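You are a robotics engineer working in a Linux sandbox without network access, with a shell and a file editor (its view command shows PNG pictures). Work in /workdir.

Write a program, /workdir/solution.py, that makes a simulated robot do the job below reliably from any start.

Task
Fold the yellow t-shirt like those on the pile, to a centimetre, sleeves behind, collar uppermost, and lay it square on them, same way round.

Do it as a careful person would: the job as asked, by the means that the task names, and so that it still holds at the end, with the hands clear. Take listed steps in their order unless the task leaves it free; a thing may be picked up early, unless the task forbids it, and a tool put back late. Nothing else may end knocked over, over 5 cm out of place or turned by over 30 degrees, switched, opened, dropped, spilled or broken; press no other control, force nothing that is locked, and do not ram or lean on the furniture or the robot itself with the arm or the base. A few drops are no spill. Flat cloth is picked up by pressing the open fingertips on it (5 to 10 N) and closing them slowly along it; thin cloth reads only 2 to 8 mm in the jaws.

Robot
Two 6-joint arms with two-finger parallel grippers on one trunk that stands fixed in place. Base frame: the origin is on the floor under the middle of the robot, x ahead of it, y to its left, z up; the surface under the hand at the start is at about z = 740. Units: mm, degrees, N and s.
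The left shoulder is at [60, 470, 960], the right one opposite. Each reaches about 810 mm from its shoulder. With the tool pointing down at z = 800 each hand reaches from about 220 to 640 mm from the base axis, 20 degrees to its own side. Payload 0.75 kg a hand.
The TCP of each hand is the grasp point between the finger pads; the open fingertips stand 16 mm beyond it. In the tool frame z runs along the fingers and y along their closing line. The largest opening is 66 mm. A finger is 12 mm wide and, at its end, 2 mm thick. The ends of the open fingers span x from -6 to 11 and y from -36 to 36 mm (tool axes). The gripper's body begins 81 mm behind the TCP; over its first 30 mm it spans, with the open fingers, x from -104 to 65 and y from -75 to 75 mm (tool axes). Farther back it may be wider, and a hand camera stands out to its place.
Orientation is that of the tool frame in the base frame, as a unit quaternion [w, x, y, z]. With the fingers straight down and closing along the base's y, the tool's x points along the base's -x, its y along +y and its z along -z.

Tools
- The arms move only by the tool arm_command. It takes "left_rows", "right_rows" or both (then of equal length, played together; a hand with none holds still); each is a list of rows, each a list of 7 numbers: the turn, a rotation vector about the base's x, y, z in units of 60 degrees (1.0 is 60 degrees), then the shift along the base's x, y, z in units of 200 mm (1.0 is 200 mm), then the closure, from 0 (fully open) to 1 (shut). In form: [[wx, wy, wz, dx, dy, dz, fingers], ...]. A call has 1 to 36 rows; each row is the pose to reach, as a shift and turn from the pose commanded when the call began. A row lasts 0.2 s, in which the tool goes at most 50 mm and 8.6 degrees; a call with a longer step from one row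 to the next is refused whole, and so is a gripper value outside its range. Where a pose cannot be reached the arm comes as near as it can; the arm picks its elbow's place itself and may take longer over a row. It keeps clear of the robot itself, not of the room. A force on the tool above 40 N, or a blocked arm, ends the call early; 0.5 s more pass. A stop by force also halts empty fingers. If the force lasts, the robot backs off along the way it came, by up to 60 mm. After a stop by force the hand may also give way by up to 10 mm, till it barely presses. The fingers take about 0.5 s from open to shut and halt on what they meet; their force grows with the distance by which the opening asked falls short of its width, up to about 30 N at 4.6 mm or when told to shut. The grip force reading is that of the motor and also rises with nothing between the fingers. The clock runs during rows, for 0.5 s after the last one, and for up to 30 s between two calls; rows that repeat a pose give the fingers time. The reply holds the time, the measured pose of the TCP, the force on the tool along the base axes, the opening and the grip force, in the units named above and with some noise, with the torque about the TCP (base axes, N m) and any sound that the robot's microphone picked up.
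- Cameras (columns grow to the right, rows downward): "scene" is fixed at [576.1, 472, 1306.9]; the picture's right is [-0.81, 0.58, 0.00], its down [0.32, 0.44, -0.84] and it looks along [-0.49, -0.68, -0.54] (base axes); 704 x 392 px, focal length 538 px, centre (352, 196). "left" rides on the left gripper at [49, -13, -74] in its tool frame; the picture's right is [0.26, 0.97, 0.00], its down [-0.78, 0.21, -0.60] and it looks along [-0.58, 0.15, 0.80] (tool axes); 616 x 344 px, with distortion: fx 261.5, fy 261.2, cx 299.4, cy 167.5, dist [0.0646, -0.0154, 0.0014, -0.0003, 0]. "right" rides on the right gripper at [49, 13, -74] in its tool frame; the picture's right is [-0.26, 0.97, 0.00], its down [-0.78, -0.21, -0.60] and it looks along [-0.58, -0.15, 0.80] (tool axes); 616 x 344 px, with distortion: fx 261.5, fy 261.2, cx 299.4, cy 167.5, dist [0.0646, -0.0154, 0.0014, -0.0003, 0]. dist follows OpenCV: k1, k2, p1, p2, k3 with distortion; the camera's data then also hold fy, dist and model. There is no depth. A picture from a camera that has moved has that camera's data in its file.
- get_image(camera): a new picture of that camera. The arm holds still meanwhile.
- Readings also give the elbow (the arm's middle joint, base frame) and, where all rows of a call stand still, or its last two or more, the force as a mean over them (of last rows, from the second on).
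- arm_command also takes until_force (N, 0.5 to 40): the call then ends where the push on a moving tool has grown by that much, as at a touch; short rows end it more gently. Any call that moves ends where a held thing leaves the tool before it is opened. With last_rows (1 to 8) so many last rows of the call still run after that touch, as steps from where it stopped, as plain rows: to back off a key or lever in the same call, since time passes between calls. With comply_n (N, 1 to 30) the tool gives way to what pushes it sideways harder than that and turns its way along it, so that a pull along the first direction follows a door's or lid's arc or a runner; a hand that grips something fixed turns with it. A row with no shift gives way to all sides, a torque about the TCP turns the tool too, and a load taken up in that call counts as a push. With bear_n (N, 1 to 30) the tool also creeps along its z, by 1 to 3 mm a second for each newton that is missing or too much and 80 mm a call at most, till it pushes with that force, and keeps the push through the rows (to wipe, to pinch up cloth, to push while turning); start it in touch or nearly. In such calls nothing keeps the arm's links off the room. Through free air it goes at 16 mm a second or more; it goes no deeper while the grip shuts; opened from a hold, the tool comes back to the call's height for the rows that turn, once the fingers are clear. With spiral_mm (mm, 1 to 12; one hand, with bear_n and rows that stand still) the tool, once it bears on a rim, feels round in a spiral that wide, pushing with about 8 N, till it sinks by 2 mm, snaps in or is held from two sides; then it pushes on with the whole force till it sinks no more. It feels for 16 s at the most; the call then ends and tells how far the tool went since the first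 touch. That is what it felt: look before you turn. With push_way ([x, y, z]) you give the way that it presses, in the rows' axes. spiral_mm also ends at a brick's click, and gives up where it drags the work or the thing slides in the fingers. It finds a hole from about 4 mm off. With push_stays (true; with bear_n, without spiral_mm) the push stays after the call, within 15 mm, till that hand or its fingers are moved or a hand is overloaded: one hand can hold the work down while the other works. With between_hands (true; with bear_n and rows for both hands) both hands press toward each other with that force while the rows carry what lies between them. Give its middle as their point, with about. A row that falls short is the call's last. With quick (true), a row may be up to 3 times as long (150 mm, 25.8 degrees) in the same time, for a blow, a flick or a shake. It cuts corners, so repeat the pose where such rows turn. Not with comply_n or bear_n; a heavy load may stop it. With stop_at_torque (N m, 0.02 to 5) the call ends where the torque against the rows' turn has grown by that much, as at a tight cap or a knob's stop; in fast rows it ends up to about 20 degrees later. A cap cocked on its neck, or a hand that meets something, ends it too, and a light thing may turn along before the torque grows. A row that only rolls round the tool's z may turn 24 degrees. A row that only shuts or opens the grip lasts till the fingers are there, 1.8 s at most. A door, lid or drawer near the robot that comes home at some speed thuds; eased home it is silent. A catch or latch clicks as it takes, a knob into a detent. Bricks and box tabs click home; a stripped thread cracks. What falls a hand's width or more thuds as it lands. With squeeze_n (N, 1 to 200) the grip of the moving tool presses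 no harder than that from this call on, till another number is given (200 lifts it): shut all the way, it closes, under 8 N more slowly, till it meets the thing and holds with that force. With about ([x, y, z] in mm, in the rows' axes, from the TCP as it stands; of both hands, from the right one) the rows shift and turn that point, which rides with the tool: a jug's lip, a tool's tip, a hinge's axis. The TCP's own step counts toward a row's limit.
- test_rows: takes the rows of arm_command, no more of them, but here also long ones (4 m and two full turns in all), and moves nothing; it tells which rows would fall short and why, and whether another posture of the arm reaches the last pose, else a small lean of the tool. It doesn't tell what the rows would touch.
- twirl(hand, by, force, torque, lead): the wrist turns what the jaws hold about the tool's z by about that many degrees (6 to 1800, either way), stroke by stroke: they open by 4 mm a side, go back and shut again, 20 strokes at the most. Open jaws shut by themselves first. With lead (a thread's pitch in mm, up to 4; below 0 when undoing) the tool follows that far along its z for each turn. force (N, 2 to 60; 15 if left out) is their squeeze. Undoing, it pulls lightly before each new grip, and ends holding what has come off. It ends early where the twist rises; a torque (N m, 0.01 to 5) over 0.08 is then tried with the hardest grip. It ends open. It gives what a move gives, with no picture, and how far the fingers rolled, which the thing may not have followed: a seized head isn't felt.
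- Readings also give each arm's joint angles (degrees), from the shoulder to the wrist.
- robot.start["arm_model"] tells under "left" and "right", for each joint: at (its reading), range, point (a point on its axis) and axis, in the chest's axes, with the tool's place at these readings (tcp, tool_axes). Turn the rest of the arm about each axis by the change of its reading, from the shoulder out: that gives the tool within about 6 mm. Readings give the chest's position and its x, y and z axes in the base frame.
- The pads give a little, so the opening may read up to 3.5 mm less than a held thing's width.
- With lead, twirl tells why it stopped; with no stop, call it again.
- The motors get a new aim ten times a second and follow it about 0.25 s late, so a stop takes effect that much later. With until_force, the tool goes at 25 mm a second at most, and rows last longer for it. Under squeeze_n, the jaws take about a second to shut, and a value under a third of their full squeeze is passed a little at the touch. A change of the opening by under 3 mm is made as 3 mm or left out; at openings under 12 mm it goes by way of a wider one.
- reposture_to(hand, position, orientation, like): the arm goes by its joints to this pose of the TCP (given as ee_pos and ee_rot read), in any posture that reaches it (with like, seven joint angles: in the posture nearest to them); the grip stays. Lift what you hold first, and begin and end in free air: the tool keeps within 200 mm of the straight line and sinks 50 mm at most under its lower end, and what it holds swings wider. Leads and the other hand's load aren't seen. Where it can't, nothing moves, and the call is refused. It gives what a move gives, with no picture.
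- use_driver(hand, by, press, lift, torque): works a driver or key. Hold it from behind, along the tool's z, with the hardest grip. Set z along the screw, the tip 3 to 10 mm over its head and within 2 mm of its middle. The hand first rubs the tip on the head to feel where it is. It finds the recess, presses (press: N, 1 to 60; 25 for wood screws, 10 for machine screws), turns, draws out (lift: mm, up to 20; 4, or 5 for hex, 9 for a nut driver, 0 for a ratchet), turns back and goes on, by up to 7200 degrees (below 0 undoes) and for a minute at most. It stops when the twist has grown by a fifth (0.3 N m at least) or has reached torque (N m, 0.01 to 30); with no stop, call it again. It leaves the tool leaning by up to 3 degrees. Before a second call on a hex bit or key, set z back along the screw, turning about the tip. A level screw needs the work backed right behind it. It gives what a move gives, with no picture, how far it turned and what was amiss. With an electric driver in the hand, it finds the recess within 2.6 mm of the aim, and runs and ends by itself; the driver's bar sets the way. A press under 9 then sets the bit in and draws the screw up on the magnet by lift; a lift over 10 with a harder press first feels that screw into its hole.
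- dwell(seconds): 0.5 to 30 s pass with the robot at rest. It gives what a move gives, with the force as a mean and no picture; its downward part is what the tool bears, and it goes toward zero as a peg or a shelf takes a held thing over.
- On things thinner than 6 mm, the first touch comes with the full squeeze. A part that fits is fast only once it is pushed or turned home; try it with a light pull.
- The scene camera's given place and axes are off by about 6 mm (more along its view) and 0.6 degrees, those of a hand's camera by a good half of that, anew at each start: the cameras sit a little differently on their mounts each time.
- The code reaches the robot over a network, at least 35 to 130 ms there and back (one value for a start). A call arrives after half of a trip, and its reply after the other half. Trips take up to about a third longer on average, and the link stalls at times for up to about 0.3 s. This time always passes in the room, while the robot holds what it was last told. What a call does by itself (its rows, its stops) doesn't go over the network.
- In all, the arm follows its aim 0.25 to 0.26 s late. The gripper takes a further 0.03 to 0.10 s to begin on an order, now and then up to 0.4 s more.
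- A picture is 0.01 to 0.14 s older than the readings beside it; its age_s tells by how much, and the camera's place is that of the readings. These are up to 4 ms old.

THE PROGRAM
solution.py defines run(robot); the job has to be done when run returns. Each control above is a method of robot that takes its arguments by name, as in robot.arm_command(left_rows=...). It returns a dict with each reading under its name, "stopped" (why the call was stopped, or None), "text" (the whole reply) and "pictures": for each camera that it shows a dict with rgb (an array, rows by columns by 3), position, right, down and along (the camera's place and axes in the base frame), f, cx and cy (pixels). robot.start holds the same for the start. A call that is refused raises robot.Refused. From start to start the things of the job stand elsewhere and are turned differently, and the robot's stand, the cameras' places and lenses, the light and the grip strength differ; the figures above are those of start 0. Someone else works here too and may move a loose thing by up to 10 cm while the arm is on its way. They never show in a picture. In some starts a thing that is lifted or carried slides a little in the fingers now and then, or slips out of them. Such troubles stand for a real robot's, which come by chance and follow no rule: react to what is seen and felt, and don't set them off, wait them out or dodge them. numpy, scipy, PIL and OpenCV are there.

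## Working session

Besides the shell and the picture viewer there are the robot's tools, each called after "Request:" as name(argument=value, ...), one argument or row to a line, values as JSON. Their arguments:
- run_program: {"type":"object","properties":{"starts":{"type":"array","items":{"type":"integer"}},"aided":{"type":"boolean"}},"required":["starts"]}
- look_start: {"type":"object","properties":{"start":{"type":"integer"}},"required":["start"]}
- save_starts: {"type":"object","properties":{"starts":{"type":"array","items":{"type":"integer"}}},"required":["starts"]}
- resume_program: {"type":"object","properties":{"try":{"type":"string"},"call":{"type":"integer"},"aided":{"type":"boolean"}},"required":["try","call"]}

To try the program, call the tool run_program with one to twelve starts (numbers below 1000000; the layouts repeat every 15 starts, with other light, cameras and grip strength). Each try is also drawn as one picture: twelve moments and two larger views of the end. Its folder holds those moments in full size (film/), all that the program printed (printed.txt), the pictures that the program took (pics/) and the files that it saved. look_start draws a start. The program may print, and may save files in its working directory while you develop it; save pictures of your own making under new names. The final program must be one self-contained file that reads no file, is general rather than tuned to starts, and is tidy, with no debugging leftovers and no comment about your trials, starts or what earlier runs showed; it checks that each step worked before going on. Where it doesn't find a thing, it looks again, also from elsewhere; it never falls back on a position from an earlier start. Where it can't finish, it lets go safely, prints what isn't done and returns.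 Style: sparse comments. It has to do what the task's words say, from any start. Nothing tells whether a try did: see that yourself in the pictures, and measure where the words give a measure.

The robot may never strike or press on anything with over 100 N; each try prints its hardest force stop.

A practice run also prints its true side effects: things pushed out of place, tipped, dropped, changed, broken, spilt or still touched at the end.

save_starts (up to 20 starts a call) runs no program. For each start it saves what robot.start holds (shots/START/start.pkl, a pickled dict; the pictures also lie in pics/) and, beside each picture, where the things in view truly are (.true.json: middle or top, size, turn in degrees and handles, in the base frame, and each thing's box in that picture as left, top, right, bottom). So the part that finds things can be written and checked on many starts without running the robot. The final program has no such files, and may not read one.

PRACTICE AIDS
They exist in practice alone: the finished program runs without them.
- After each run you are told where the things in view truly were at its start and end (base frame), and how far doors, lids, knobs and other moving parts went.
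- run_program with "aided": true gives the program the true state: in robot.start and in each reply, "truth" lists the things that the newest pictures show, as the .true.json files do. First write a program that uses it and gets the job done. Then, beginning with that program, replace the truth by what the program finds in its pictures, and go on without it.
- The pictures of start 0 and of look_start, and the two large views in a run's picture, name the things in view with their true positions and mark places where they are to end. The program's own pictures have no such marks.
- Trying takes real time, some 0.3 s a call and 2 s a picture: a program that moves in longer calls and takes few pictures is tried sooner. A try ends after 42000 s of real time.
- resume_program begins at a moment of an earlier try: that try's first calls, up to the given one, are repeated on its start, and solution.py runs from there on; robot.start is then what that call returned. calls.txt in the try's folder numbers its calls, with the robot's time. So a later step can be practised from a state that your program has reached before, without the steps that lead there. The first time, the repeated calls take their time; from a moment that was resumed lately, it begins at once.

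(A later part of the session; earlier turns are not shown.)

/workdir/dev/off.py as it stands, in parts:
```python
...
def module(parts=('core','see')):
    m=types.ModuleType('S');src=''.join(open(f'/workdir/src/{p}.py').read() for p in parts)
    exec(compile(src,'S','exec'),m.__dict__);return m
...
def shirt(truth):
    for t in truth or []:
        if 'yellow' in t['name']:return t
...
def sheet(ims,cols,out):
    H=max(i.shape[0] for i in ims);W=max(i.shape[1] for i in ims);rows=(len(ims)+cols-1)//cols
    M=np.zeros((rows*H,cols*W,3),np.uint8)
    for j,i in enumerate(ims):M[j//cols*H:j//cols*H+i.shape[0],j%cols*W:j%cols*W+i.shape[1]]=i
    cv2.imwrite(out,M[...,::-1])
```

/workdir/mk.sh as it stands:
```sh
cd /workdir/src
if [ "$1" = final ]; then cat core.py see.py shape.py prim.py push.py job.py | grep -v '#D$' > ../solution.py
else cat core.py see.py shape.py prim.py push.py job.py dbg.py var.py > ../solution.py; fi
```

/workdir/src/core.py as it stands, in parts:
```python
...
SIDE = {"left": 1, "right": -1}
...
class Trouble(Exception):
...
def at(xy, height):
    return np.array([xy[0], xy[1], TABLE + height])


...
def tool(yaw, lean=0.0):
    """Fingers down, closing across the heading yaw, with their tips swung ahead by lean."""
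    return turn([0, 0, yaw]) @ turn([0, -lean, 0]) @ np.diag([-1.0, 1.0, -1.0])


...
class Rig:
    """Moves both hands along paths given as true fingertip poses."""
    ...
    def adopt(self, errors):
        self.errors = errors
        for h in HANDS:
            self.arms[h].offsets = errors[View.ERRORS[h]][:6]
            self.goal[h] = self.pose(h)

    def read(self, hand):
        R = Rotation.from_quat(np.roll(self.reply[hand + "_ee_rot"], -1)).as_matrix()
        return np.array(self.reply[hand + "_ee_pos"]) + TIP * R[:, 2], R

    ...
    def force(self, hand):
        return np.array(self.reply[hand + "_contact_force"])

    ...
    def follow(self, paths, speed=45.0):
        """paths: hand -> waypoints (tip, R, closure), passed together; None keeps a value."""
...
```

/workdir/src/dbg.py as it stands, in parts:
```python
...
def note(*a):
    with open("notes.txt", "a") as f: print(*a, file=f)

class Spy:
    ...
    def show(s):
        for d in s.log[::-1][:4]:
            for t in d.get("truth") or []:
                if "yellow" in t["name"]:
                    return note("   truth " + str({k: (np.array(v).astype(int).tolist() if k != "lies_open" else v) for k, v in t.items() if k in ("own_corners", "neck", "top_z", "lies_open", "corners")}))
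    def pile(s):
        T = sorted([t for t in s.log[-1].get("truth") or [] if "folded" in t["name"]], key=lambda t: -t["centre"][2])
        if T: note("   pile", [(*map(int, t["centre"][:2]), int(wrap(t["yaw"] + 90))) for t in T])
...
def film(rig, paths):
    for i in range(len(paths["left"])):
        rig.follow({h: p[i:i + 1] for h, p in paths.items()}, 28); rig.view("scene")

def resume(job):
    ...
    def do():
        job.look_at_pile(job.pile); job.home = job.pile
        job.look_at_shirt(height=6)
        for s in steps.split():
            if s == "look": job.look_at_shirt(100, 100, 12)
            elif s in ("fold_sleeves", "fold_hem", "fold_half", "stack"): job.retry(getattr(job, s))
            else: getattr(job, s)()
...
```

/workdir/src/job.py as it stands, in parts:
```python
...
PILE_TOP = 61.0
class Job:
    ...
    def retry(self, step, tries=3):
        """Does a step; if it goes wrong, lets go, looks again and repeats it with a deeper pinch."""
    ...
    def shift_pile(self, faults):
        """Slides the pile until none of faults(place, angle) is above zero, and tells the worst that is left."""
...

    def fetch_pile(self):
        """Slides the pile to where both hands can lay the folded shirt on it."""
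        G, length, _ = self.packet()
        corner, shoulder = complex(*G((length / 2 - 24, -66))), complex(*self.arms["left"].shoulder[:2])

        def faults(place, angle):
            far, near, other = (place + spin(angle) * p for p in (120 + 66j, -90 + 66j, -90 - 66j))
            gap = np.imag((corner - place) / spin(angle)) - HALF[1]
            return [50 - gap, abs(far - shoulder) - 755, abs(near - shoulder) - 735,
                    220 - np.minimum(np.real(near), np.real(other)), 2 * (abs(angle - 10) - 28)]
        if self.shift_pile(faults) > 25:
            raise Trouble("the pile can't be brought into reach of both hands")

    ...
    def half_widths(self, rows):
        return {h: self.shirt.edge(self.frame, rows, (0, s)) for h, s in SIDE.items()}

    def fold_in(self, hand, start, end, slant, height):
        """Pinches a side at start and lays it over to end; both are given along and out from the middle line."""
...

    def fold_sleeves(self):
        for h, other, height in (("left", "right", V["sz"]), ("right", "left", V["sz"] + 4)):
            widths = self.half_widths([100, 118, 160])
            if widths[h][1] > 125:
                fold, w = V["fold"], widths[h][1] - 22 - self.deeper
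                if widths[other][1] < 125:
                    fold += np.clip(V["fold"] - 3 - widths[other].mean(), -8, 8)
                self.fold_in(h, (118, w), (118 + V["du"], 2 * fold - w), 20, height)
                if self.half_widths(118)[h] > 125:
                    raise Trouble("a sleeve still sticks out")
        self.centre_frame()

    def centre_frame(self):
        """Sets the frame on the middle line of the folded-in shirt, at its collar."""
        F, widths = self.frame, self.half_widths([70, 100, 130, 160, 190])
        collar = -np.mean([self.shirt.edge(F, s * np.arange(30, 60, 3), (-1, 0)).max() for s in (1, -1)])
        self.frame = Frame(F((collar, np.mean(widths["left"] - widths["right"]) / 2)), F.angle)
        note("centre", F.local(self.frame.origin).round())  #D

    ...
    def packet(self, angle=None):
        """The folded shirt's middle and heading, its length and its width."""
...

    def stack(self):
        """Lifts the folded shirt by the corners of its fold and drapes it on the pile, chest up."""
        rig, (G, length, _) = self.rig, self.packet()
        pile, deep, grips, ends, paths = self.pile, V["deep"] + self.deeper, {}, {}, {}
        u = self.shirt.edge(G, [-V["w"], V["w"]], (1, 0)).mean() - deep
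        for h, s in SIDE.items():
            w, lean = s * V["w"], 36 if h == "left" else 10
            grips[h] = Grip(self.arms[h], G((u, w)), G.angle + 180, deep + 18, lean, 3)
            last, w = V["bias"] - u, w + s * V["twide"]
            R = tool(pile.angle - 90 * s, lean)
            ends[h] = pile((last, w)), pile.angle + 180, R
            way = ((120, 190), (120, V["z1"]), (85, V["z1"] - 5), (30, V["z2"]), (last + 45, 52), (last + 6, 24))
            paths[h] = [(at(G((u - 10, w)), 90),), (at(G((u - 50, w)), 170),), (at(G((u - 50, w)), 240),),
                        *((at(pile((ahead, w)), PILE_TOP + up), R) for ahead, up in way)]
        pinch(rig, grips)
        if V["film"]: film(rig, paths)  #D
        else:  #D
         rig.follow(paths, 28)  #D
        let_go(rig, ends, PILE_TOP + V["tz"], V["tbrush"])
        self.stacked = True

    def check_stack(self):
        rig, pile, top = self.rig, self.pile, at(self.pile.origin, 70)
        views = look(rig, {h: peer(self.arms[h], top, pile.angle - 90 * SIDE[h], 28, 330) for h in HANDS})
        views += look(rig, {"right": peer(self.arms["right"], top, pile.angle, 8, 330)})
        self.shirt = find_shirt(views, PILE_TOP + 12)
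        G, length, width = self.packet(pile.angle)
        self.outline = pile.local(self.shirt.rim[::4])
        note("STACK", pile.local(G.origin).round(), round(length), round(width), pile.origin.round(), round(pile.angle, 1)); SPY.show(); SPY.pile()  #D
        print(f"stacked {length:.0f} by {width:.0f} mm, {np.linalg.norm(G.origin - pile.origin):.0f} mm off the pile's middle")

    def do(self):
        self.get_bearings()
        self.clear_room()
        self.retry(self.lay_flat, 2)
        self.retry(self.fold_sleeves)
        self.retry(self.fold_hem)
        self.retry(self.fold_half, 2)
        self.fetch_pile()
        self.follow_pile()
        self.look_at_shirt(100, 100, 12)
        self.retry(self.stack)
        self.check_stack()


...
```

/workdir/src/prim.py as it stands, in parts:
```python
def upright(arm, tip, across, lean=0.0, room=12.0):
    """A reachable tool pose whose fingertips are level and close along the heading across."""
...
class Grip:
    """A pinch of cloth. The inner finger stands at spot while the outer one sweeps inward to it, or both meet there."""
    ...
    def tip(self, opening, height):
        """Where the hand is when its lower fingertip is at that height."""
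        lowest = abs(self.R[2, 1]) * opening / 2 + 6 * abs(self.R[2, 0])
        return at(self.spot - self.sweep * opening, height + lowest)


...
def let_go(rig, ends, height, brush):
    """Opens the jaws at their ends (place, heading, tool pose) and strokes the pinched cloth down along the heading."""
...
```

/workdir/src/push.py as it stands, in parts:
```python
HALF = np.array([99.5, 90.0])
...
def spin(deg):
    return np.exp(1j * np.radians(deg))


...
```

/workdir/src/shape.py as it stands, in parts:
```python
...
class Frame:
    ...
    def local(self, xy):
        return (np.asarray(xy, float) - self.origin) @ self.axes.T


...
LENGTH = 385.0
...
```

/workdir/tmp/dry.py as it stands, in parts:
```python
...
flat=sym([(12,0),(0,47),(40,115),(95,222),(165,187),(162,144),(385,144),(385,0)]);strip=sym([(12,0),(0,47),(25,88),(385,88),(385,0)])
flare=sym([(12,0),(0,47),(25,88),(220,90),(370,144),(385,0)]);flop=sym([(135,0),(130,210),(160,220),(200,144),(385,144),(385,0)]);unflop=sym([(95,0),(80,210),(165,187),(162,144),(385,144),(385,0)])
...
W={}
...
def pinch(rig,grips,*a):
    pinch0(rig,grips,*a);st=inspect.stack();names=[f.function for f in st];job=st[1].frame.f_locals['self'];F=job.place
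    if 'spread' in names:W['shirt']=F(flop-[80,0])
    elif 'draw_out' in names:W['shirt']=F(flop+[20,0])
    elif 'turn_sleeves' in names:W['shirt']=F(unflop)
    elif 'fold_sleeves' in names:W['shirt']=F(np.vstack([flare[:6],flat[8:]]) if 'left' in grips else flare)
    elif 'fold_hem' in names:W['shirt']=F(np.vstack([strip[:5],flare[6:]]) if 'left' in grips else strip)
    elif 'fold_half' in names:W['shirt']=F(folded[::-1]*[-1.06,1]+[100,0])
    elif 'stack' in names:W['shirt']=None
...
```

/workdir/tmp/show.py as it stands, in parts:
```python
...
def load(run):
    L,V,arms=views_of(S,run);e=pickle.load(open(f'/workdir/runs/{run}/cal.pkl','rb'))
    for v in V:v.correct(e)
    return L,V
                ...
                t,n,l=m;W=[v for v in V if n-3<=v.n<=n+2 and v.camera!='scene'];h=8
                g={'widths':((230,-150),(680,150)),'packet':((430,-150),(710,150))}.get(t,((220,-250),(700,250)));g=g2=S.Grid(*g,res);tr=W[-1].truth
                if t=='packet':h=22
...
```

```bash
cd /workdir; grep -v '^\[' runs/020_start88/notes.txt | cut -c1-250; cat > tmp/sc.py <<'EOF'
import sys,pickle,cv2,numpy as np;sys.path.insert(0,'/workdir/dev')
from off import sheet
L=pickle.load(open(f'/workdir/runs/{sys.argv[1]}/log.pkl','rb'))
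ims=[cv2.imdecode(d['pictures']['scene']['rgb'],1)[90:,60:430] for d in L[1:] if 'scene' in d['pictures']]
sheet(ims[-9:],5,'/workdir/tmp/b.png')
EOF
python tmp/sc.py 020_start88; python tmp/show.py 6 1.0 widths,packet0,STACK 020_start88
```

```text
{'resume': ('019_start88', 'fold_sleeves fold_hem fold_half fetch_pile look stack check_stack'), 'film': 1, 'frame': ((257, -28), 2.6), 'pile': ((414, -397), -23)}
pile seen [ 414. -396.] -23 1.0 1.0
   pile [(422, -387, -22), (421, -383, -20), (415, -383, -24)]
   truth {'corners': [[640, -137, 746], [619, 146, 742], [332, 199, 745], [367, -228, 749]], 'top_z': 760, 'own_corners': [[619, 146, 742], [640, -137, 746], [367, -228, 749], [336, 196, 751]], 'lies_open': 0.95, 'neck': [268, -20, 747]}
   truth {'corners': [[639, -136, 746], [585, 145, 742], [249, 29, 742], [377, -234, 747]], 'top_z': 785, 'own_corners': [[585, 145, 742], [639, -136, 746], [367, -228, 749], [322, -32, 747]], 'lies_open': 0.77, 'neck': [271, -15, 747]}
widths [ 79.   86.5  77.5  77.  111.5 135. ] [129.  210.  139.  133.  134.  136.5]
   truth {'corners': [[639, -93, 750], [586, 145, 742], [263, 45, 744], [285, -107, 747]], 'top_z': 784, 'own_corners': [[586, 145, 742], [639, -58, 752], [334, 12, 772], [324, -22, 745]], 'lies_open': 0.58, 'neck': [272, -17, 747]}
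widths [ 81.   88.5  79.5  77.  111.5 135. ] [87.  85.5 78.  83.  88.  92.5]
centre [6. 0.]
   truth {'corners': [[639, -93, 750], [608, 106, 742], [263, 45, 744], [285, -107, 747]], 'top_z': 784, 'own_corners': [[607, 73, 748], [639, -58, 752], [335, 12, 772], [324, -22, 745]], 'lies_open': 0.55, 'neck': [272, -17, 747]}
widths [86.  87.5 85.  82.5 79.  97.5] [86.  86.  78.5 85.5 90.5 93. ]
half 335.5 75.5
half 355.0 71.5
   truth {'corners': [[463, -96, 751], [459, 78, 759], [301, 85, 748], [290, -114, 755]], 'top_z': 782, 'own_corners': [[301, 68, 756], [284, -93, 750], [340, 8, 763], [335, -25, 745]], 'lies_open': 0.3, 'neck': [281, -17, 747]}
packet [373. -21.] L 188 W 190 [96.5 86.  94. ] [87.5 91.5 96. ] [100.5 103.5 102.   93.5  83.5] [95.  96.5 93.5 91.  90. ]
packet [373. -21.] L 188 W 190 [96.5 86.  94. ] [87.5 91.5 96. ] [100.5 103.5 102.   93.5  83.5] [95.  96.5 93.5 91.  90. ]
pile seen [ 414. -396.] -23 1.0 1.0
   pile [(422, -387, -22), (421, -383, -20), (415, -383, -24)]
push right (433.5-502.5j) (455.2-451.9j) 78.2 (421-361.9j) -0.3
pile seen [ 417. -359.] -2 1.2 1.0
   pile [(425, -348, 0), (427, -346, 0), (422, -348, -3)]
push right (458.7-450.7j) (420.8-331.6j) 97.5 (393.4-247.7j) 17.3
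pile seen [ 398. -245.] 18 1.2 1.0
   pile [(401, -234, 19), (402, -230, 21), (399, -233, 18)]
SHIFTED 0
   truth {'corners': [[463, -96, 751], [459, 78, 759], [301, 85, 748], [290, -114, 755]], 'top_z': 782, 'own_corners': [[301, 68, 756], [284, -93, 750], [340, 8, 763], [335, -25, 745]], 'lies_open': 0.3, 'neck': [281, -17, 747]}
packet [373. -21.] L 186 W 190 [96.  85.5 93. ] [86.  92.5 95.5] [100.  103.5 102.   93.   83.5] [93.  96.  93.5 93.  90. ]
packet [ 395. -248.] L 190 W 186 [91.5 92.5 91.5] [97.5 94.  99.5] [84.  95.5 96.5 95.5 89.5] [ 95. 101.  98.  91.  83.]
STACK [ 0. -3.] 190 186 [ 398. -245.] 18.1
   truth {'corners': [[519, -326, 775], [458, -127, 802], [288, -182, 815], [347, -351, 817]], 'top_z': 833, 'own_corners': [[421, -138, 803], [474, -311, 763], [494, -248, 802], [463, -242, 814]], 'lies_open': 0.36, 'neck': [502, -208, 790]}
   pile [(401, -234, 19), (402, -230, 21), (399, -233, 18)]
```

View /workdir/tmp/a.png

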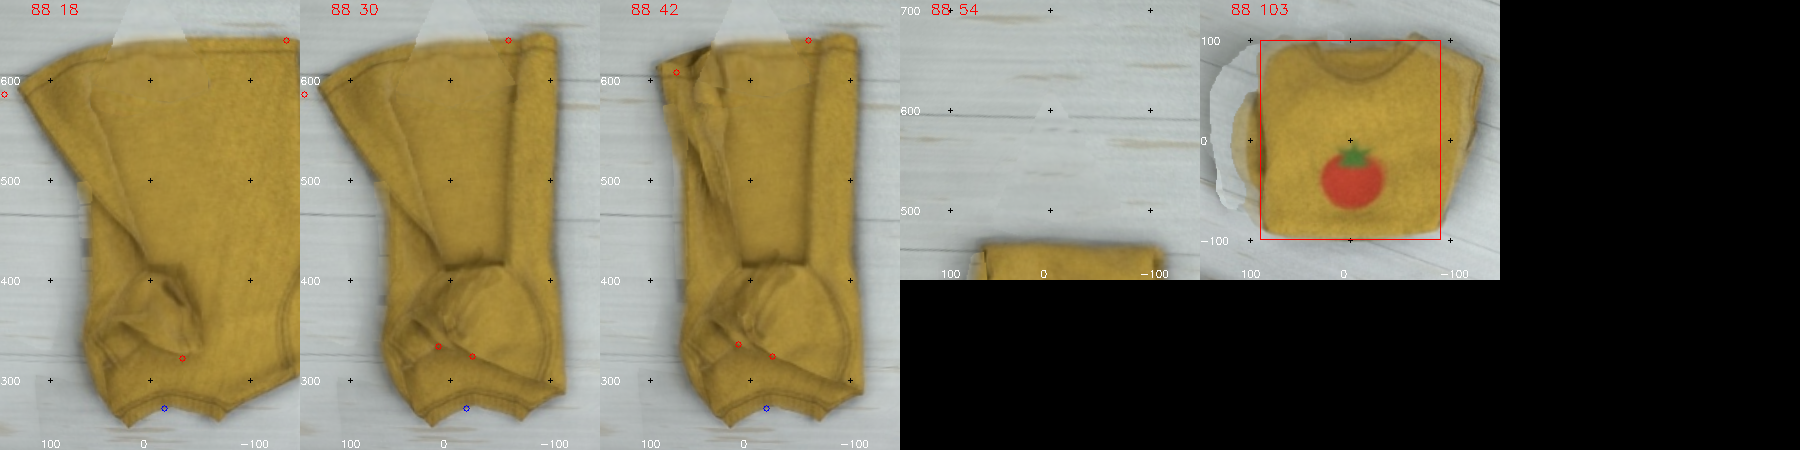

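View /workdir/tmp/b.png

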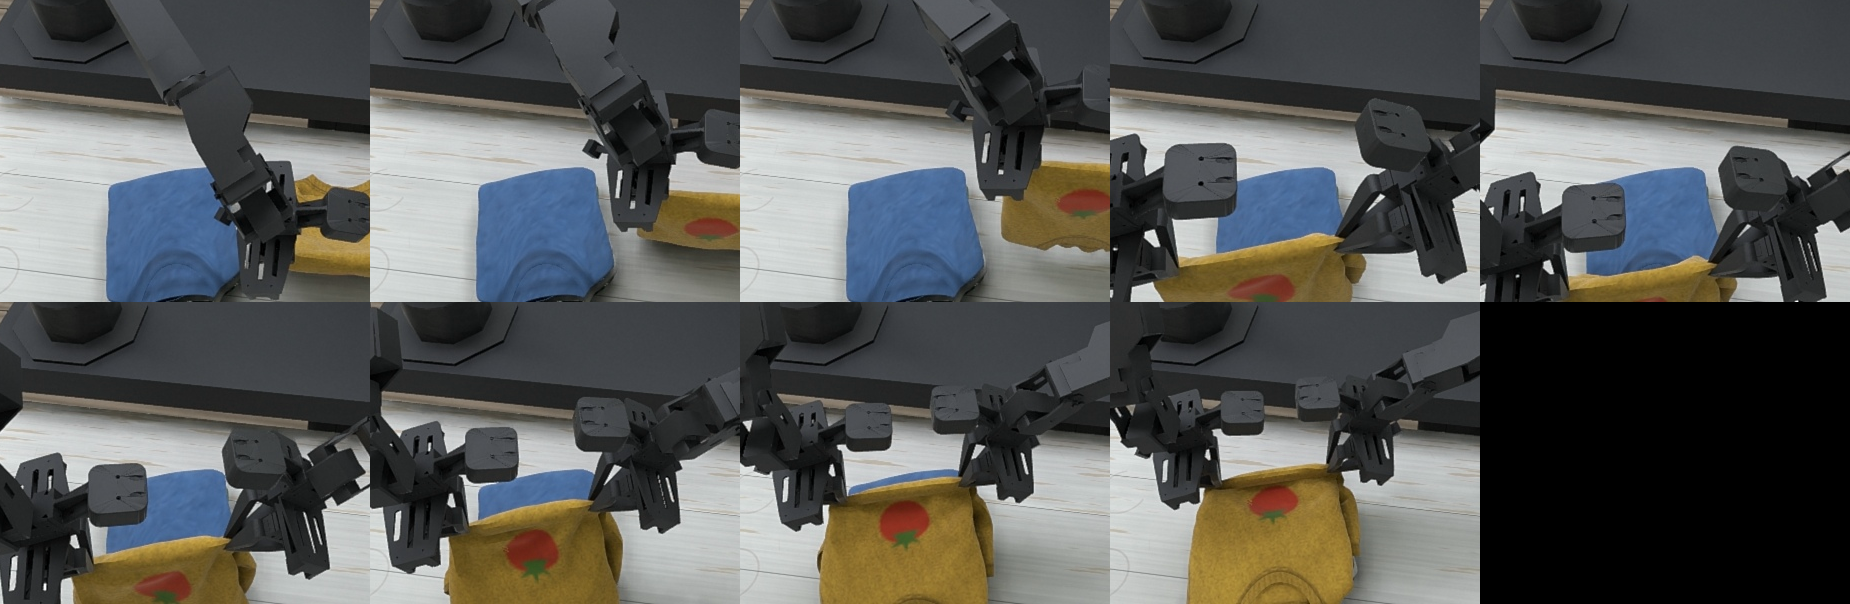

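```bash
cd /workdir; python - <<'EOF'
exec(open('/dev/stdin').read()) if 0 else None
open('/workdir/tmp/ed.py','w').write('''
def sub(path,a,b,count=1):
    s=open(path).read();assert a in s,(path,a);open(path,'w').write(s.replace(a,b,count))
def between(path,a,b,new):
    s=open(path).read();i=s.index(a);j=s.index(b,i) if b else len(s);open(path,'w').write(s[:i]+new+s[j:])
J='/workdir/src/job.py'
''')
exec(open('/workdir/tmp/ed.py').read())
between(J,'    def stack(self)','    def check_stack','''    def stack(self):
        """Lifts the folded shirt by the corners of its open end and turns it over onto the pile, chest up."""
        rig, pile, (G, length, _) = self.rig, self.pile, self.packet()
        u, slant, grips, ends, paths = V["gu"] + self.deeper - length / 2, V["diag"], {}, {}, {}
        hang, last = length / 2 - u, V["bias"] - u
        for h, s in SIDE.items():
            arm, lean = self.arms[h], 36 if h == "left" else 10
            w = s * (self.shirt.edge(G, u + 10, (0, s)) - V["gw"] - self.deeper)
            grips[h] = Grip(arm, G((u, w)), G.angle - slant * s, V["ggap"], lean, 3)
            end = pile((last, w + s * V["twide"]))
            R = upright(arm, at(end, PILE_TOP + 16), pile.angle + slant * s, 24)
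            ends[h] = end, pile.angle + slant * s, R
            paths[h] = [(at(G((u + 20, w)), 85),), (at(G((u + 70, w)), hang), tool(G.angle - 90 * s, 24)),
                        (at(G((u + 90, w)), PILE_TOP + hang + 30),),
                        (at(pile((V["down"], w)), PILE_TOP + hang + 30), tool(pile.angle - 90 * s, 24))]
            for share, up, Q in ((0, 1.03, None), (0.3, 0.88, None), (0.65, 0.6, None), (0.9, 0.3, R), (0.98, 0.17, R)):
                paths[h].append((at(pile((V["down"] + share * (last - V["down"]), w)), PILE_TOP + up * hang), Q))
        note("grips", [G.local(g.spot).round() for g in grips.values()])  #D
        pinch(rig, grips)
        if V["film"]: film(rig, paths)  #D
        else:  #D
         rig.follow(paths, 28)  #D
        let_go(rig, ends, PILE_TOP + V["tz"], V["tbrush"])
        self.stacked = True

''')
between(J,'    def fetch_pile','        if self.shift_pile(faults)','''    def fetch_pile(self):
        """Slides the pile to where both hands can lay the folded shirt on it."""
        G, length, _ = self.packet()
        corner, shoulder = complex(*G((45 - length / 2, -66))), complex(*self.arms["left"].shoulder[:2])

        def faults(place, angle):
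            far, near, other = (place + spin(angle) * p for p in (75 + 66j, -100 + 66j, -100 - 66j))
            gap = np.imag((corner - place) / spin(angle)) - HALF[1]
            return [55 - gap, abs(far - shoulder) - 735, abs(near - shoulder) - 755,
                    215 - np.minimum(np.real(near), np.real(other)), 2 * (abs(angle - 10) - 28)]
''')
between(J,'    def fold_sleeves','    def centre_frame','''    def fold_corners(self):
        """Folds in the corners of the hem."""
        for h, s in SIDE.items():
            edge = self.half_widths(LENGTH - 35)[h]
            if edge > 115:
                w = edge - 20 - self.deeper
                u = self.shirt.edge(self.frame, s * w, (1, 0)) - V["cu"]
                self.fold_in(h, (u, w), (u + V["cdu"], 2 * V["cfold"] - w), V["cslant"], 12)
                if self.half_widths(LENGTH - 35)[h] > 115:
                    raise Trouble("a corner of the hem still sticks out")

    def fold_sleeves(self):
        for h, other, height in (("left", "right", V["sz"]), ("right", "left", V["sz"] + 4)):
            widths = self.half_widths([100, 118, 160])
            if widths[h][1] > 125:
                fold, w = V["fold"], widths[h][1] - 22 - self.deeper
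                if widths[other][1] < 125:
                    fold += np.clip(V["fold"] - 3 - widths[other].mean(), -8, 8)
                self.fold_in(h, (118, w), (118 + V["du"], 2 * fold - w), 20, height)
                if self.half_widths(118)[h] > 125:
                    raise Trouble("a sleeve still sticks out")
        self.centre_frame()

''')
sub(J,'        self.retry(self.fold_sleeves)\n','        if V["cfirst"]: self.retry(self.fold_corners)  #D\n        self.retry(self.fold_sleeves)\n')
sub('src/dbg.py','("fold_sleeves",','("fold_corners", "fold_sleeves",')
sub('tmp/show.py',"'packet':((430,-150),(710,150))","'packet':((220,-140),(500,160))")
sub('tmp/show.py',"'widths':((230,-150),(680,150))","'widths':((230,-135),(670,165))")
EOF
cat > src/var.py <<'EOF'

V = dict(resume=None, film=0, dwide=4, pull=10, pz=6, brush=0.6, sz=18, du=-8, fold=85, narrow=98, hemw=90, roll=26,
         cfirst=1, cu=35, cdu=0, cfold=80, cslant=0,
         T=410, hwide=-2, hrise=90, hz=28, hbrush=0.6, gu=46, gw=23, ggap=46, diag=45, down=-97, bias=0, twide=2, tz=18, tbrush=0.8)
VARIANTS = {
    88: dict(resume=("019_start88", "fold_corners fold_sleeves fold_hem fold_half fetch_pile look stack check_stack"), film=1, frame=((257, -28), 2.6), pile=((414, -397), -23)),
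}
EOF
sh mk.sh; python tmp/dry.py 3 2>&1 | cut -c1-200
```

```text
== 3 (420, -316, -16)
 clear:r(414,-337,-14)fold_corners: a corner of the hem still sticks out
fold_corners: a corner of the hem still sticks out
fold_corners: a corner of the hem still sticks out
Not done: fold_corners failed
 t=178
```

```bash
cd /workdir; python - <<'EOF'
exec(open('/workdir/tmp/ed.py').read())
sub('tmp/dry.py',"    elif 'fold_sleeves' in names:W['shirt']=F(np.vstack([flare[:6],flat[8:]]) if 'left' in grips else flare)","    elif 'fold_corners' in names:W['shirt']=F(np.vstack([cut[:8],flat[8:]]) if 'left' in grips else cut)\n    elif 'fold_sleeves' in names:W['shirt']=F(np.vstack([strip[:5],cut[8:]]) if 'left' in grips else strip)")
sub('tmp/dry.py',"W={}","W={};cut=flat.copy();cut[6:10:3,1]*=0.55")
EOF
python tmp/dry.py 3 0 6 2>&1 | cut -c1-200
```

```text
== 3 (420, -316, -16)
 clear:r(414,-337,-14) fetch:r(413,-282,13) fetch:r(397,-231,19)stacked 188 by 168 mm, 0 mm off the pile's middle
 retur:r(405,-317,-13) t=265
== 0 (333, -369, -3)
 fetch:r(333,-249,6)stacked 189 by 168 mm, 1 mm off the pile's middle
 retur:r(335,-372,0) t=240
== 6 (506, -248, 28)
 clear:r(531,-338,8) fetch:r(492,-225,24) fetch:r(477,-196,31)stacked 187 by 169 mm, 0 mm off the pile's middle
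 retur:r(505,-244,29) t=264
```

Request:
resume_program(
  try="019_start88",
  call=70,
  aided=true,
)

```text
start 88: the program ran to its end; ended at 383 s after 155 calls; force stops 0; side effects: tee pile was pushed out of place; picture: runs/021_start88/film.png
truly, at the start (base frame, mm): small yellow t-shirt middle [367.0, -86.0, 763.0], its own corners (two of the hem, then the upper outer ends) [[276.0, -89.0, 742.0], [335.0, -160.0, 755.0], [406.0, -183.0, 751.0], [352.0, 20.0, 741.0]], the middle of its top edge [467.0, -139.0, 754.0], 24% lying open; folded small t-shirt middle [457.0, -324.0, 791.0], turned -121.0 degrees; folded small t-shirt middle [455.0, -320.0, 770.0], turned -120.0 degrees; folded small t-shirt middle [446.0, -320.0, 750.0], turned -123.0 degrees
truly, at the end (base frame, mm): small yellow t-shirt middle [337.0, -192.0, 801.0], its own corners (two of the hem, then the upper outer ends) [[364.0, -230.0, 833.0], [417.0, -291.0, 830.0], [272.0, -200.0, 760.0], [329.0, -126.0, 789.0]], the middle of its top edge [277.0, -94.0, 748.0], 29% lying open; folded small t-shirt middle [377.0, -258.0, 791.0], turned -52.0 degrees; folded small t-shirt middle [402.0, -335.0, 750.0], turned -104.0 degrees; folded small t-shirt middle [381.0, -241.0, 759.0], turned -60.0 degrees
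stack: the right hand caught no cloth
stacked 144 by 178 mm, 35 mm off the pile's middle
```

```bash
cd /workdir; grep -v '^\[' runs/021_start88/notes.txt | grep -v "truth\|^   pile" | cut -c1-200; grep -A8 "^grips" runs/021_start88/notes.txt | cut -c1-130; python tmp/sc.py 021_start88; python tmp/show.py 6 1.0 widths,packet,STACK 021_start88
```

```text
{'resume': ('019_start88', 'fold_corners fold_sleeves fold_hem fold_half fetch_pile look stack check_stack'), 'film': 1, 'frame': ((257, -28), 2.6), 'pile': ((414, -397), -23)}
pile seen [ 414. -396.] -23 1.1 1.0
widths [ 96.5 167.5 200.  115.5  87.5  77. ] [126.5 210.  139.  133.  134.  140.5]
widths [ 85.  166.  198.  119.   93.5  91. ] [ 97.  151.5 166.   90.   82.   74.5]
widths [73.5 78.5 79.5 85.  89.5 91. ] [ 93.  151.5 166.   89.   82.   74.5]
widths [71.5 78.5 79.5 84.  89.5 91. ] [87.  97.5 98.  93.  82.  74.5]
centre [21. -9.]
widths [87.  88.5 90.  87.  70.  63.5] [82.5 89.5 92.  82.5 76.  70.5]
half 357.0 41.0
half 349.0 46.5
   !! left hand out of reach, approached as far as the arm can: row 12 (row 12: the arm can't take that pose from this posture; short by 4.0 mm and 6.0 degrees)
   !! left hand out of reach, approached as far as the arm can: row 1 (row 1: the arm can't take that pose from this posture; short by 7.0 mm and 5.0 degrees)
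   !! left hand out of reach, approached as far as the arm can: row 1 (row 1: the arm can't take that pose from this posture; short by 13.0 mm and 5.0 degrees)
packet [391. -34.] L 188 W 177 [96.5 92.  96. ] [89.5 91.5 91.5] [87.  88.  86.5 90.5 88. ] [84.5 88.  91.  92.5 89.5]
packet [391. -34.] L 188 W 177 [96.5 92.  96. ] [89.5 91.5 91.5] [87.  88.  86.5 90.5 88. ] [84.5 88.  91.  92.5 89.5]
pile seen [ 414. -396.] -23 1.0 1.0
push right (433.2-502.6j) (484.8-448.2j) 80.5 (420.5-361.9j) 4.4
pile seen [ 413. -361.] 4 1.3 1.0
push right (465.1-447.4j) (451.4-394.2j) 103.5 (402.3-317.6j) 22.5
pile seen [ 403. -322.] 21 1.2 1.0
push right (435.5-406.2j) (433.5-331.2j) 115.5 (375.1-260.5j) 29.5
pile seen [ 380. -262.] 34 1.0 1.0
push right (380.3-369.8j) (366.9-363.2j) 121.0 (376.5-255.9j) 28.2
pile seen [ 376. -250.] 29 1.0 1.0
SHIFTED 0
packet [391. -33.] L 188 W 178 [98.  91.5 95.5] [89.5 92.  91.5] [87.  87.5 86.5 91.  92. ] [85.  88.  91.5 92.5 90. ]
grips [array([-48.,  64.]), array([-48., -64.])]
packet [389. -30.] L 184 W 175 [96.  88.  97.5] [83.5 88.  84. ] [81.  82.  84.5 95.  98. ] [74.5 81.5 91.  96.  93.5]
grips [array([-42.,  55.]), array([-42., -53.])]
packet [ 351. -235.] L 144 W 178 [76.5 79.5 66.5] [69.5 67.  57. ] [64.5 97.5 98.5 96.5 97.5] [65.  88.5 97.5 96.5 90. ]
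STACK [-21.  27.] 144 178 [ 376. -250.] 29.5
grips [array([-48.,  64.]), array([-48., -64.])]
[115] t=334.9 r=9 rows=17 | l [324  53 900] F[0 0 1] o46.0 | r [ 328 -103  904] F[-4 -5  0] o45.6
[116] t=336.1 r=2 rows=3 | l [322  52 816] F[ 1 -1  3] o46.0 | r [ 331 -101  823] F[1 1 3] o45.6
[117] t=337.5 r=15 rows=4 | l [318  53 762] F[-1  0  4] o46.0 | r [ 330 -103  768] F[ 0 -1  3] o45.6
[118] t=339.6 r=30 rows=7 | l [331  41 781] F[ 4 -6 -4] o1.9 | r [339 -92 786] F[ 1  2 -4] o0.0
[119] t=341.6 r=19 rows=6 | l [333  42 906] F[ 0  0 -4] o33.1 | r [336 -92 916] F[ 0  1 -4] o33.1
[120] t=343.8 r=4 rows=8 | l [ 459  198 1084] F[1 0 1] o65.7 | r [ 487 -224 1092] F[-10  -5  -6] o66.1
[123] t=347.1 r=6 rows=12 | l [ 228  -27 1056] F[-3  8 -3] o65.7 | r [ 346 -341 1102] F[6 3 4] o66.1
   truth {'corners': [[480, -112, 749], [466, 73, 765], [277, 27, 742], [302, -100, 750]], 'top_z': 784, 'own_corners': [[326, -15
--
grips [array([-42.,  55.]), array([-42., -53.])]
[126] t=351.9 r=10 rows=17 | l [326  48 898] F[ 1 -1  3] o46.0 | r [329 -89 903] F[-5 -5  0] o46.0
[127] t=353.1 r=3 rows=3 | l [325  46 816] F[ 2 -1  3] o46.0 | r [332 -86 822] F[1 1 3] o46.0
[128] t=354.5 r=11 rows=4 | l [317  51 761] F[-2  2  4] o46.0 | r [331 -88 767] F[1 0 3] o46.0
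[129] t=356.5 r=38 rows=7 | l [330  39 779] F[ 1 -2 -5] o1.9 | r [340 -74 787] F[ 1  0 -5] o1.9
[130] t=357.7 r=19 rows=3 | l [355  37 830] F[ 0 -1 -4] o1.9 | r [361 -67 841] F[ 1  1 -5] o1.9
[132] t=359.8 r=30 rows=6 | l [407  43 871] F[ 0 -1 -4] o1.5 | r [418 -65 894] F[ 7  7 -1] o1.9
[134] t=361.3 r=25 rows=4 | l [430  38 966] F[-2  2 -3] o1.5 | r [435 -62 983] F[ 0 -1 -4] o1.9
[136] t=364.6 r=64 rows=12 | l [ 283 -243  969] F[-4 15 -2] o1.5 | r [ 333 -328  995] F[6 1 0] o1.9
```

View /workdir/tmp/a.png

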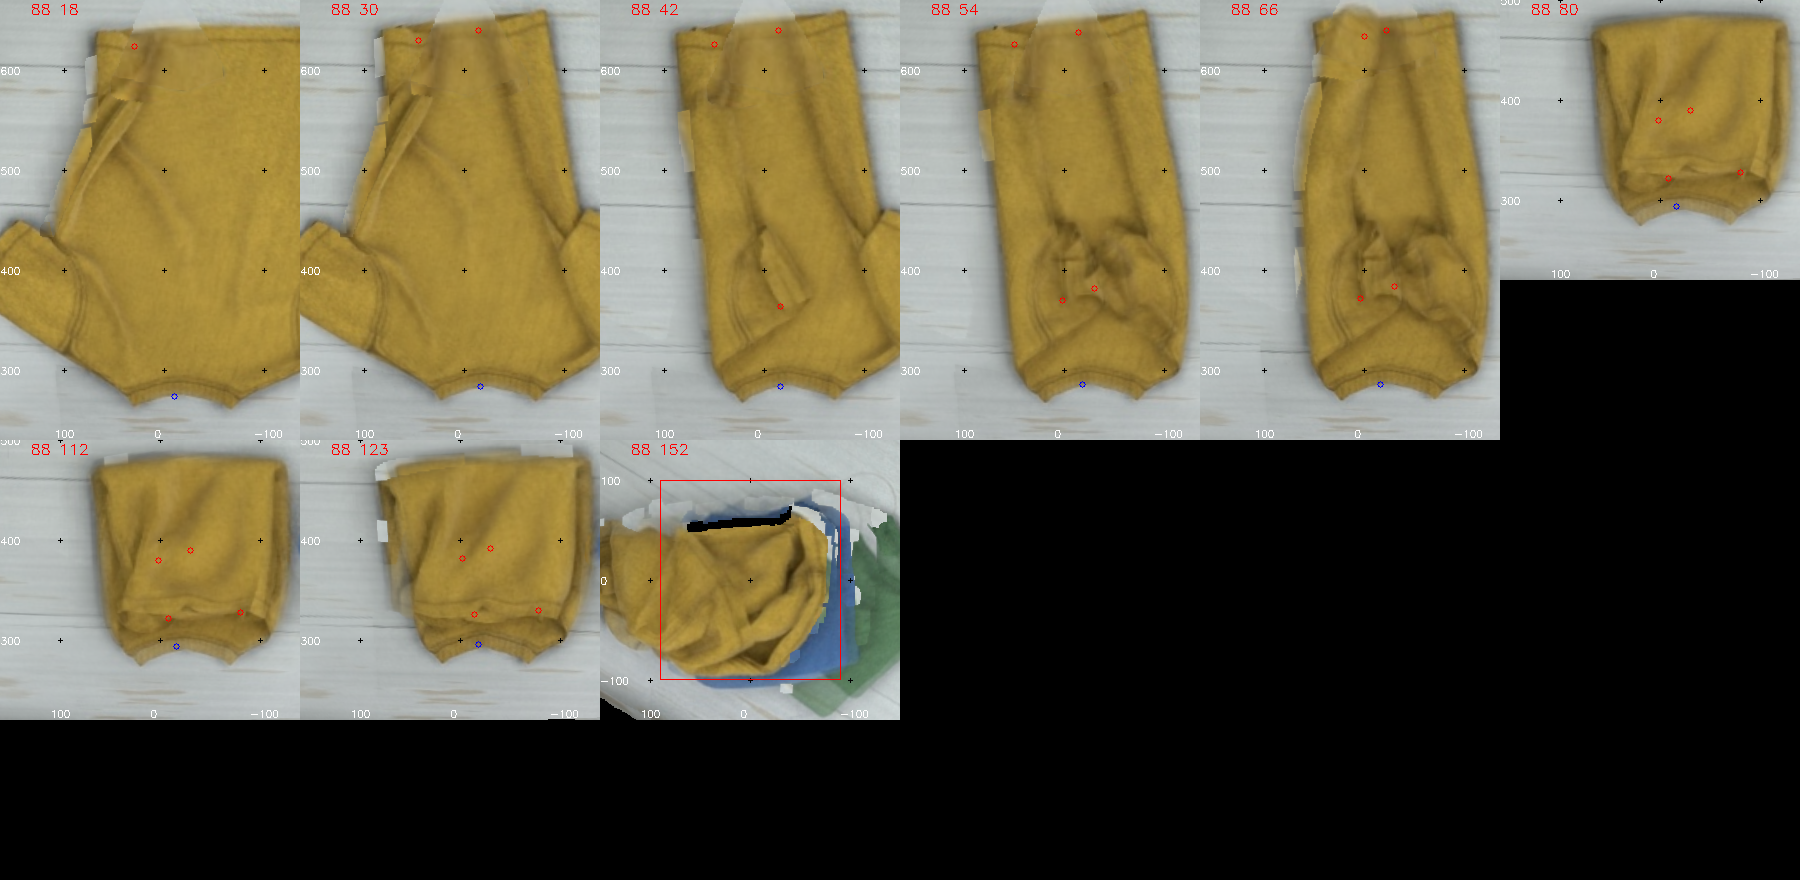

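```bash
cd /workdir; grep -A12 "^push" runs/021_start88/notes.txt | grep -E "^push|rows=[0-9]+ \| r|   pile" | cut -c1-100; cat > tmp/tz.py <<'EOF'
import sys,pickle;sys.path.insert(0,'/workdir/dev')
from off import *
S=module(('core','see'))
run=sys.argv[1];L=pickle.load(open(f'/workdir/runs/{run}/log.pkl','rb'));e=pickle.load(open(f'/workdir/runs/{run}/cal.pkl','rb'))
rig=S.Rig(types.SimpleNamespace(start=L[0]));rig.adopt(e);print(e[:6].round(1),e[12:18].round(1))
for n in map(int,sys.argv[2:]):
    rig.reply=L[n];print(n,*[(h[0],(rig.tip(h)-[0,0,740]).round().astype(int).tolist(),np.round(rig.force(h)).astype(int).tolist()) for h in S.HANDS if h+'_rows' in L[n]['args']])
EOF
python tmp/tz.py 021_start88 9 10 11 21 22 23 33 34 35 45 46 47 69 70 71 116 117 118 127 128 129
```

```text
push right (433.2-502.6j) (484.8-448.2j) 80.5 (420.5-361.9j) 4.4
[86] t=281.1 r=3 rows=3 | r [ 441 -527  801] F[ 0 -2  3] o0.0
[87] t=284.1 r=12 rows=12 | r [ 495 -442  768] F[-6  0  2] o0.0
[88] t=285.5 r=4 rows=4 | r [ 488 -472  892] F[ 1  0 -4] o0.0
   pile [(421, -351, 6), (424, -347, 5), (419, -369, -12)]
push right (465.1-447.4j) (451.4-394.2j) 103.5 (402.3-317.6j) 22.5
[92] t=293.1 r=2 rows=3 | r [ 485 -468  800] F[ 1 -1  3] o0.0
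[93] t=295.7 r=10 rows=10 | r [ 462 -390  765] F[ 8 -2  1] o0.0
[94] t=297.1 r=4 rows=4 | r [ 467 -415  892] F[ 1  1 -4] o0.0
   pile [(408, -311, 23), (410, -307, 22), (415, -357, -11)]
push right (435.5-406.2j) (433.5-331.2j) 115.5 (375.1-260.5j) 29.5
[98] t=305.0 r=2 rows=3 | r [ 459 -421  799] F[1 0 3] o0.0
[99] t=308.0 r=11 rows=12 | r [ 440 -322  765] F[ 1 -1  0] o0.0
[100] t=309.4 r=4 rows=4 | r [ 455 -349  891] F[ 1  0 -4] o0.0
   pile [(384, -249, 35), (385, -254, 34), (413, -344, -10)]
push right (380.3-369.8j) (366.9-363.2j) 121.0 (376.5-255.9j) 28.2
[104] t=317.0 r=2 rows=3 | r [ 406 -384  800] F[1 0 2] o0.0
[105] t=319.2 r=6 rows=8 | r [ 376 -358  763] F[ 7  0 -1] o0.0
[106] t=320.6 r=4 rows=4 | r [ 390 -380  893] F[ 1  0 -3] o0.0
   pile [(380, -238, 31), (382, -240, 30), (402, -335, -14)]
[-1.1  0.7 -0.9 -0.4 -2.6 -0.6] [-0.7  0.   0.3 -2.1  1.9  3.3]
9 ('l', [590, 126, 130], [-8, 7, -1]) ('r', [329, -381, 302], [2, 1, 4])
10 ('l', [591, 123, 50], [1, -2, 2])
11 ('l', [592, 122, 2], [-1, 1, 6])
21 ('l', [333, 381, 300], [6, -2, 3]) ('r', [603, -159, 127], [-11, -9, 0])
22 ('r', [604, -156, 46], [1, 0, 2])
23 ('r', [608, -153, 3], [-9, -6, 10])
33 ('l', [373, 163, 136], [1, -2, 4]) ('r', [328, -381, 302], [2, 0, 4])
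34 ('l', [374, 164, 51], [1, -1, 3])
35 ('l', [374, 163, 0], [-2, 2, 10])
45 ('l', [333, 380, 303], [6, -2, 1]) ('r', [384, -181, 132], [-1, -2, 3])
46 ('r', [385, -179, 49], [0, 1, 4])
47 ('r', [387, -178, 0], [-6, -5, 16])
69 ('l', [646, 45, 127], [-11, 8, 0]) ('r', [639, -87, 124], [-10, -6, 1])
70 ('l', [649, 41, 51], [2, 0, 3]) ('r', [641, -84, 47], [0, 1, 2])
71 ('l', [654, 36, 12], [-3, 3, 13]) ('r', [648, -80, 6], [6, 3, 8])
116 ('l', [325, 40, 72], [1, -1, 3]) ('r', [332, -115, 79], [1, 1, 3])
117 ('l', [322, 42, 17], [-1, 0, 4]) ('r', [329, -116, 25], [0, -1, 3])
118 ('l', [333, 29, 36], [4, -6, -4]) ('r', [339, -106, 42], [1, 2, -4])
127 ('l', [329, 34, 72], [2, -1, 3]) ('r', [333, -100, 78], [1, 1, 3])
128 ('l', [321, 40, 16], [-2, 2, 4]) ('r', [331, -101, 24], [1, 0, 3])
129 ('l', [333, 27, 34], [1, -2, -5]) ('r', [341, -88, 44], [1, 0, -5])
```

```bash
cd /workdir; python - <<'EOF'
import pickle,numpy as np
L=pickle.load(open('runs/021_start88/log.pkl','rb'))
for n in range(72,78):
    d=L[n];a=d['args']
    print(n,[l for l in d['text'].split('\n') if not l.startswith(('left_','right_','chest','t:'))])
    if 'left_rows' in a:
        print('   rows',len(a['left_rows']),[np.round(np.array(a[h+'_rows'][k][3:6])*200).tolist() for h in('left','right') for k in (0,-1)],d['left_ee_pos'],d['right_ee_pos'],d['left_joint angles'])
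print(L[0]['arm_model']['left']['range'])
EOF
grep -c "out of reach" runs/01[89]_*/notes.txt | tr '\n' ' '
```

```text
72 ["left hand out of reach, approached as far as the arm can: row 12 (row 12: the arm can't take that pose from this posture; short by 4.0 mm and 6.0 degrees)", "left joints allow a turn about the tool's z of: [60.0, -290.0]", "right joints allow a turn about the tool's z of: [200.0, -140.0]"]
   rows 13 [[-3.0, -0.0, -3.0], [-18.0, -10.0, 23.0], [-2.0, 2.0, -0.0], [-17.0, 16.0, 31.0]] [626.1, 42.4, 764.6] [624.8, -68.6, 767.8] [35.0, 63.4, 0.0, 61.6, 112.7, 8.2, -115.9]
73 ["left hand out of reach, approached as far as the arm can: row 1 (row 1: the arm can't take that pose from this posture; short by 7.0 mm and 5.0 degrees)", "left joints allow a turn about the tool's z of: [80.0, -280.0]", "right joints allow a turn about the tool's z of: [200.0, -140.0]"]
   rows 2 [[-1.0, -1.0, 8.0], [-2.0, -3.0, 15.0], [1.0, 4.0, 12.0], [2.0, 8.0, 24.0]] [624.0, 42.1, 762.3] [620.9, -65.3, 770.3] [35.1, 63.3, 0.0, 61.1, 97.5, 7.5, -100.5]
74 ["left hand out of reach, approached as far as the arm can: row 1 (row 1: the arm can't take that pose from this posture; short by 13.0 mm and 5.0 degrees)", "left joints allow a turn about the tool's z of: [90.0, -260.0]", "right joints allow a turn about the tool's z of: [210.0, -140.0]"]
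   rows 17 [[-2.0, 0.0, 16.0], [-283.0, -14.0, 61.0], [-0.0, 1.0, 18.0], [-267.0, -2.0, 56.0]] [622.5, 42.5, 760.8] [618.9, -60.4, 784.8] [35.1, 63.3, 0.0, 60.7, 82.9, 7.6, -86.4]
75 ["left joints allow a turn about the tool's z of: [80.0, -260.0]", "right joints allow a turn about the tool's z of: [280.0, -60.0]"]
   rows 16 [[-3.0, -0.0, 24.0], [-282.0, -15.0, 63.0], [-1.0, -1.0, 18.0], [-265.0, -7.0, 41.0]] [345.6, 25.6, 842.2] [362.0, -64.2, 855.6] [47.4, 38.8, 0.0, 78.5, 31.5, 60.5, -91.0]
76 ["left joints allow a turn about the tool's z of: [80.0, -270.0]", "right joints allow a turn about the tool's z of: [280.0, -60.0]"]
   rows 8 [[-7.0, 1.0, -19.0], [-33.0, 21.0, 51.0], [-10.0, -3.0, -20.0], [-35.0, -24.0, 50.0]] [310.7, 49.6, 875.7] [321.8, -91.1, 892.1] [49.0, 33.3, 0.0, 80.8, 27.5, 70.3, -94.2]
77 ["left joints allow a turn about the tool's z of: [110.0, -230.0]", "right joints allow a turn about the tool's z of: [250.0, -100.0]"]
   rows 9 [[8.0, 9.0, 36.0], [60.0, 126.0, 221.0], [10.0, -7.0, 37.0], [67.0, -117.0, 218.0]] [376.8, 165.1, 1104.3] [396.5, -199.7, 1114.8] [44.6, 24.7, 0.0, 46.8, -1.9, 115.5, -58.8]
[[-175.0, 175.0], [-104.0, 70.0], [0.0, 0.0], [2.0, 178.0], [-175.0, 175.0], [-105.0, 126.0], [-175.0, 175.0]]
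runs/018_start60/notes.txt:0 runs/018_start63/notes.txt:0 runs/018_start64/notes.txt:0 runs/018_start65/notes.txt:0 runs/018_start67/notes.txt:9 runs/018_start68/notes.txt:2 runs/018_start69/notes.txt:0 runs/018_start70/notes.txt:0 runs/018_start71/notes.txt:0 runs/018_start72/notes.txt:0 runs/018_start73/notes.txt:0 runs/018_start74/notes.txt:0 runs/019_start75/notes.txt:0 runs/019_start76/notes.txt:0 runs/019_start77/notes.txt:0 runs/019_start78/notes.txt:0 runs/019_start79/notes.txt:2 runs/019_start81/notes.txt:14 runs/019_start82/notes.txt:0 runs/019_start84/notes.txt:3 runs/019_start85/notes.txt:0 runs/019_start87/notes.txt:0 runs/019_start88/notes.txt:0 runs/019_start99/notes.txt:0 
```

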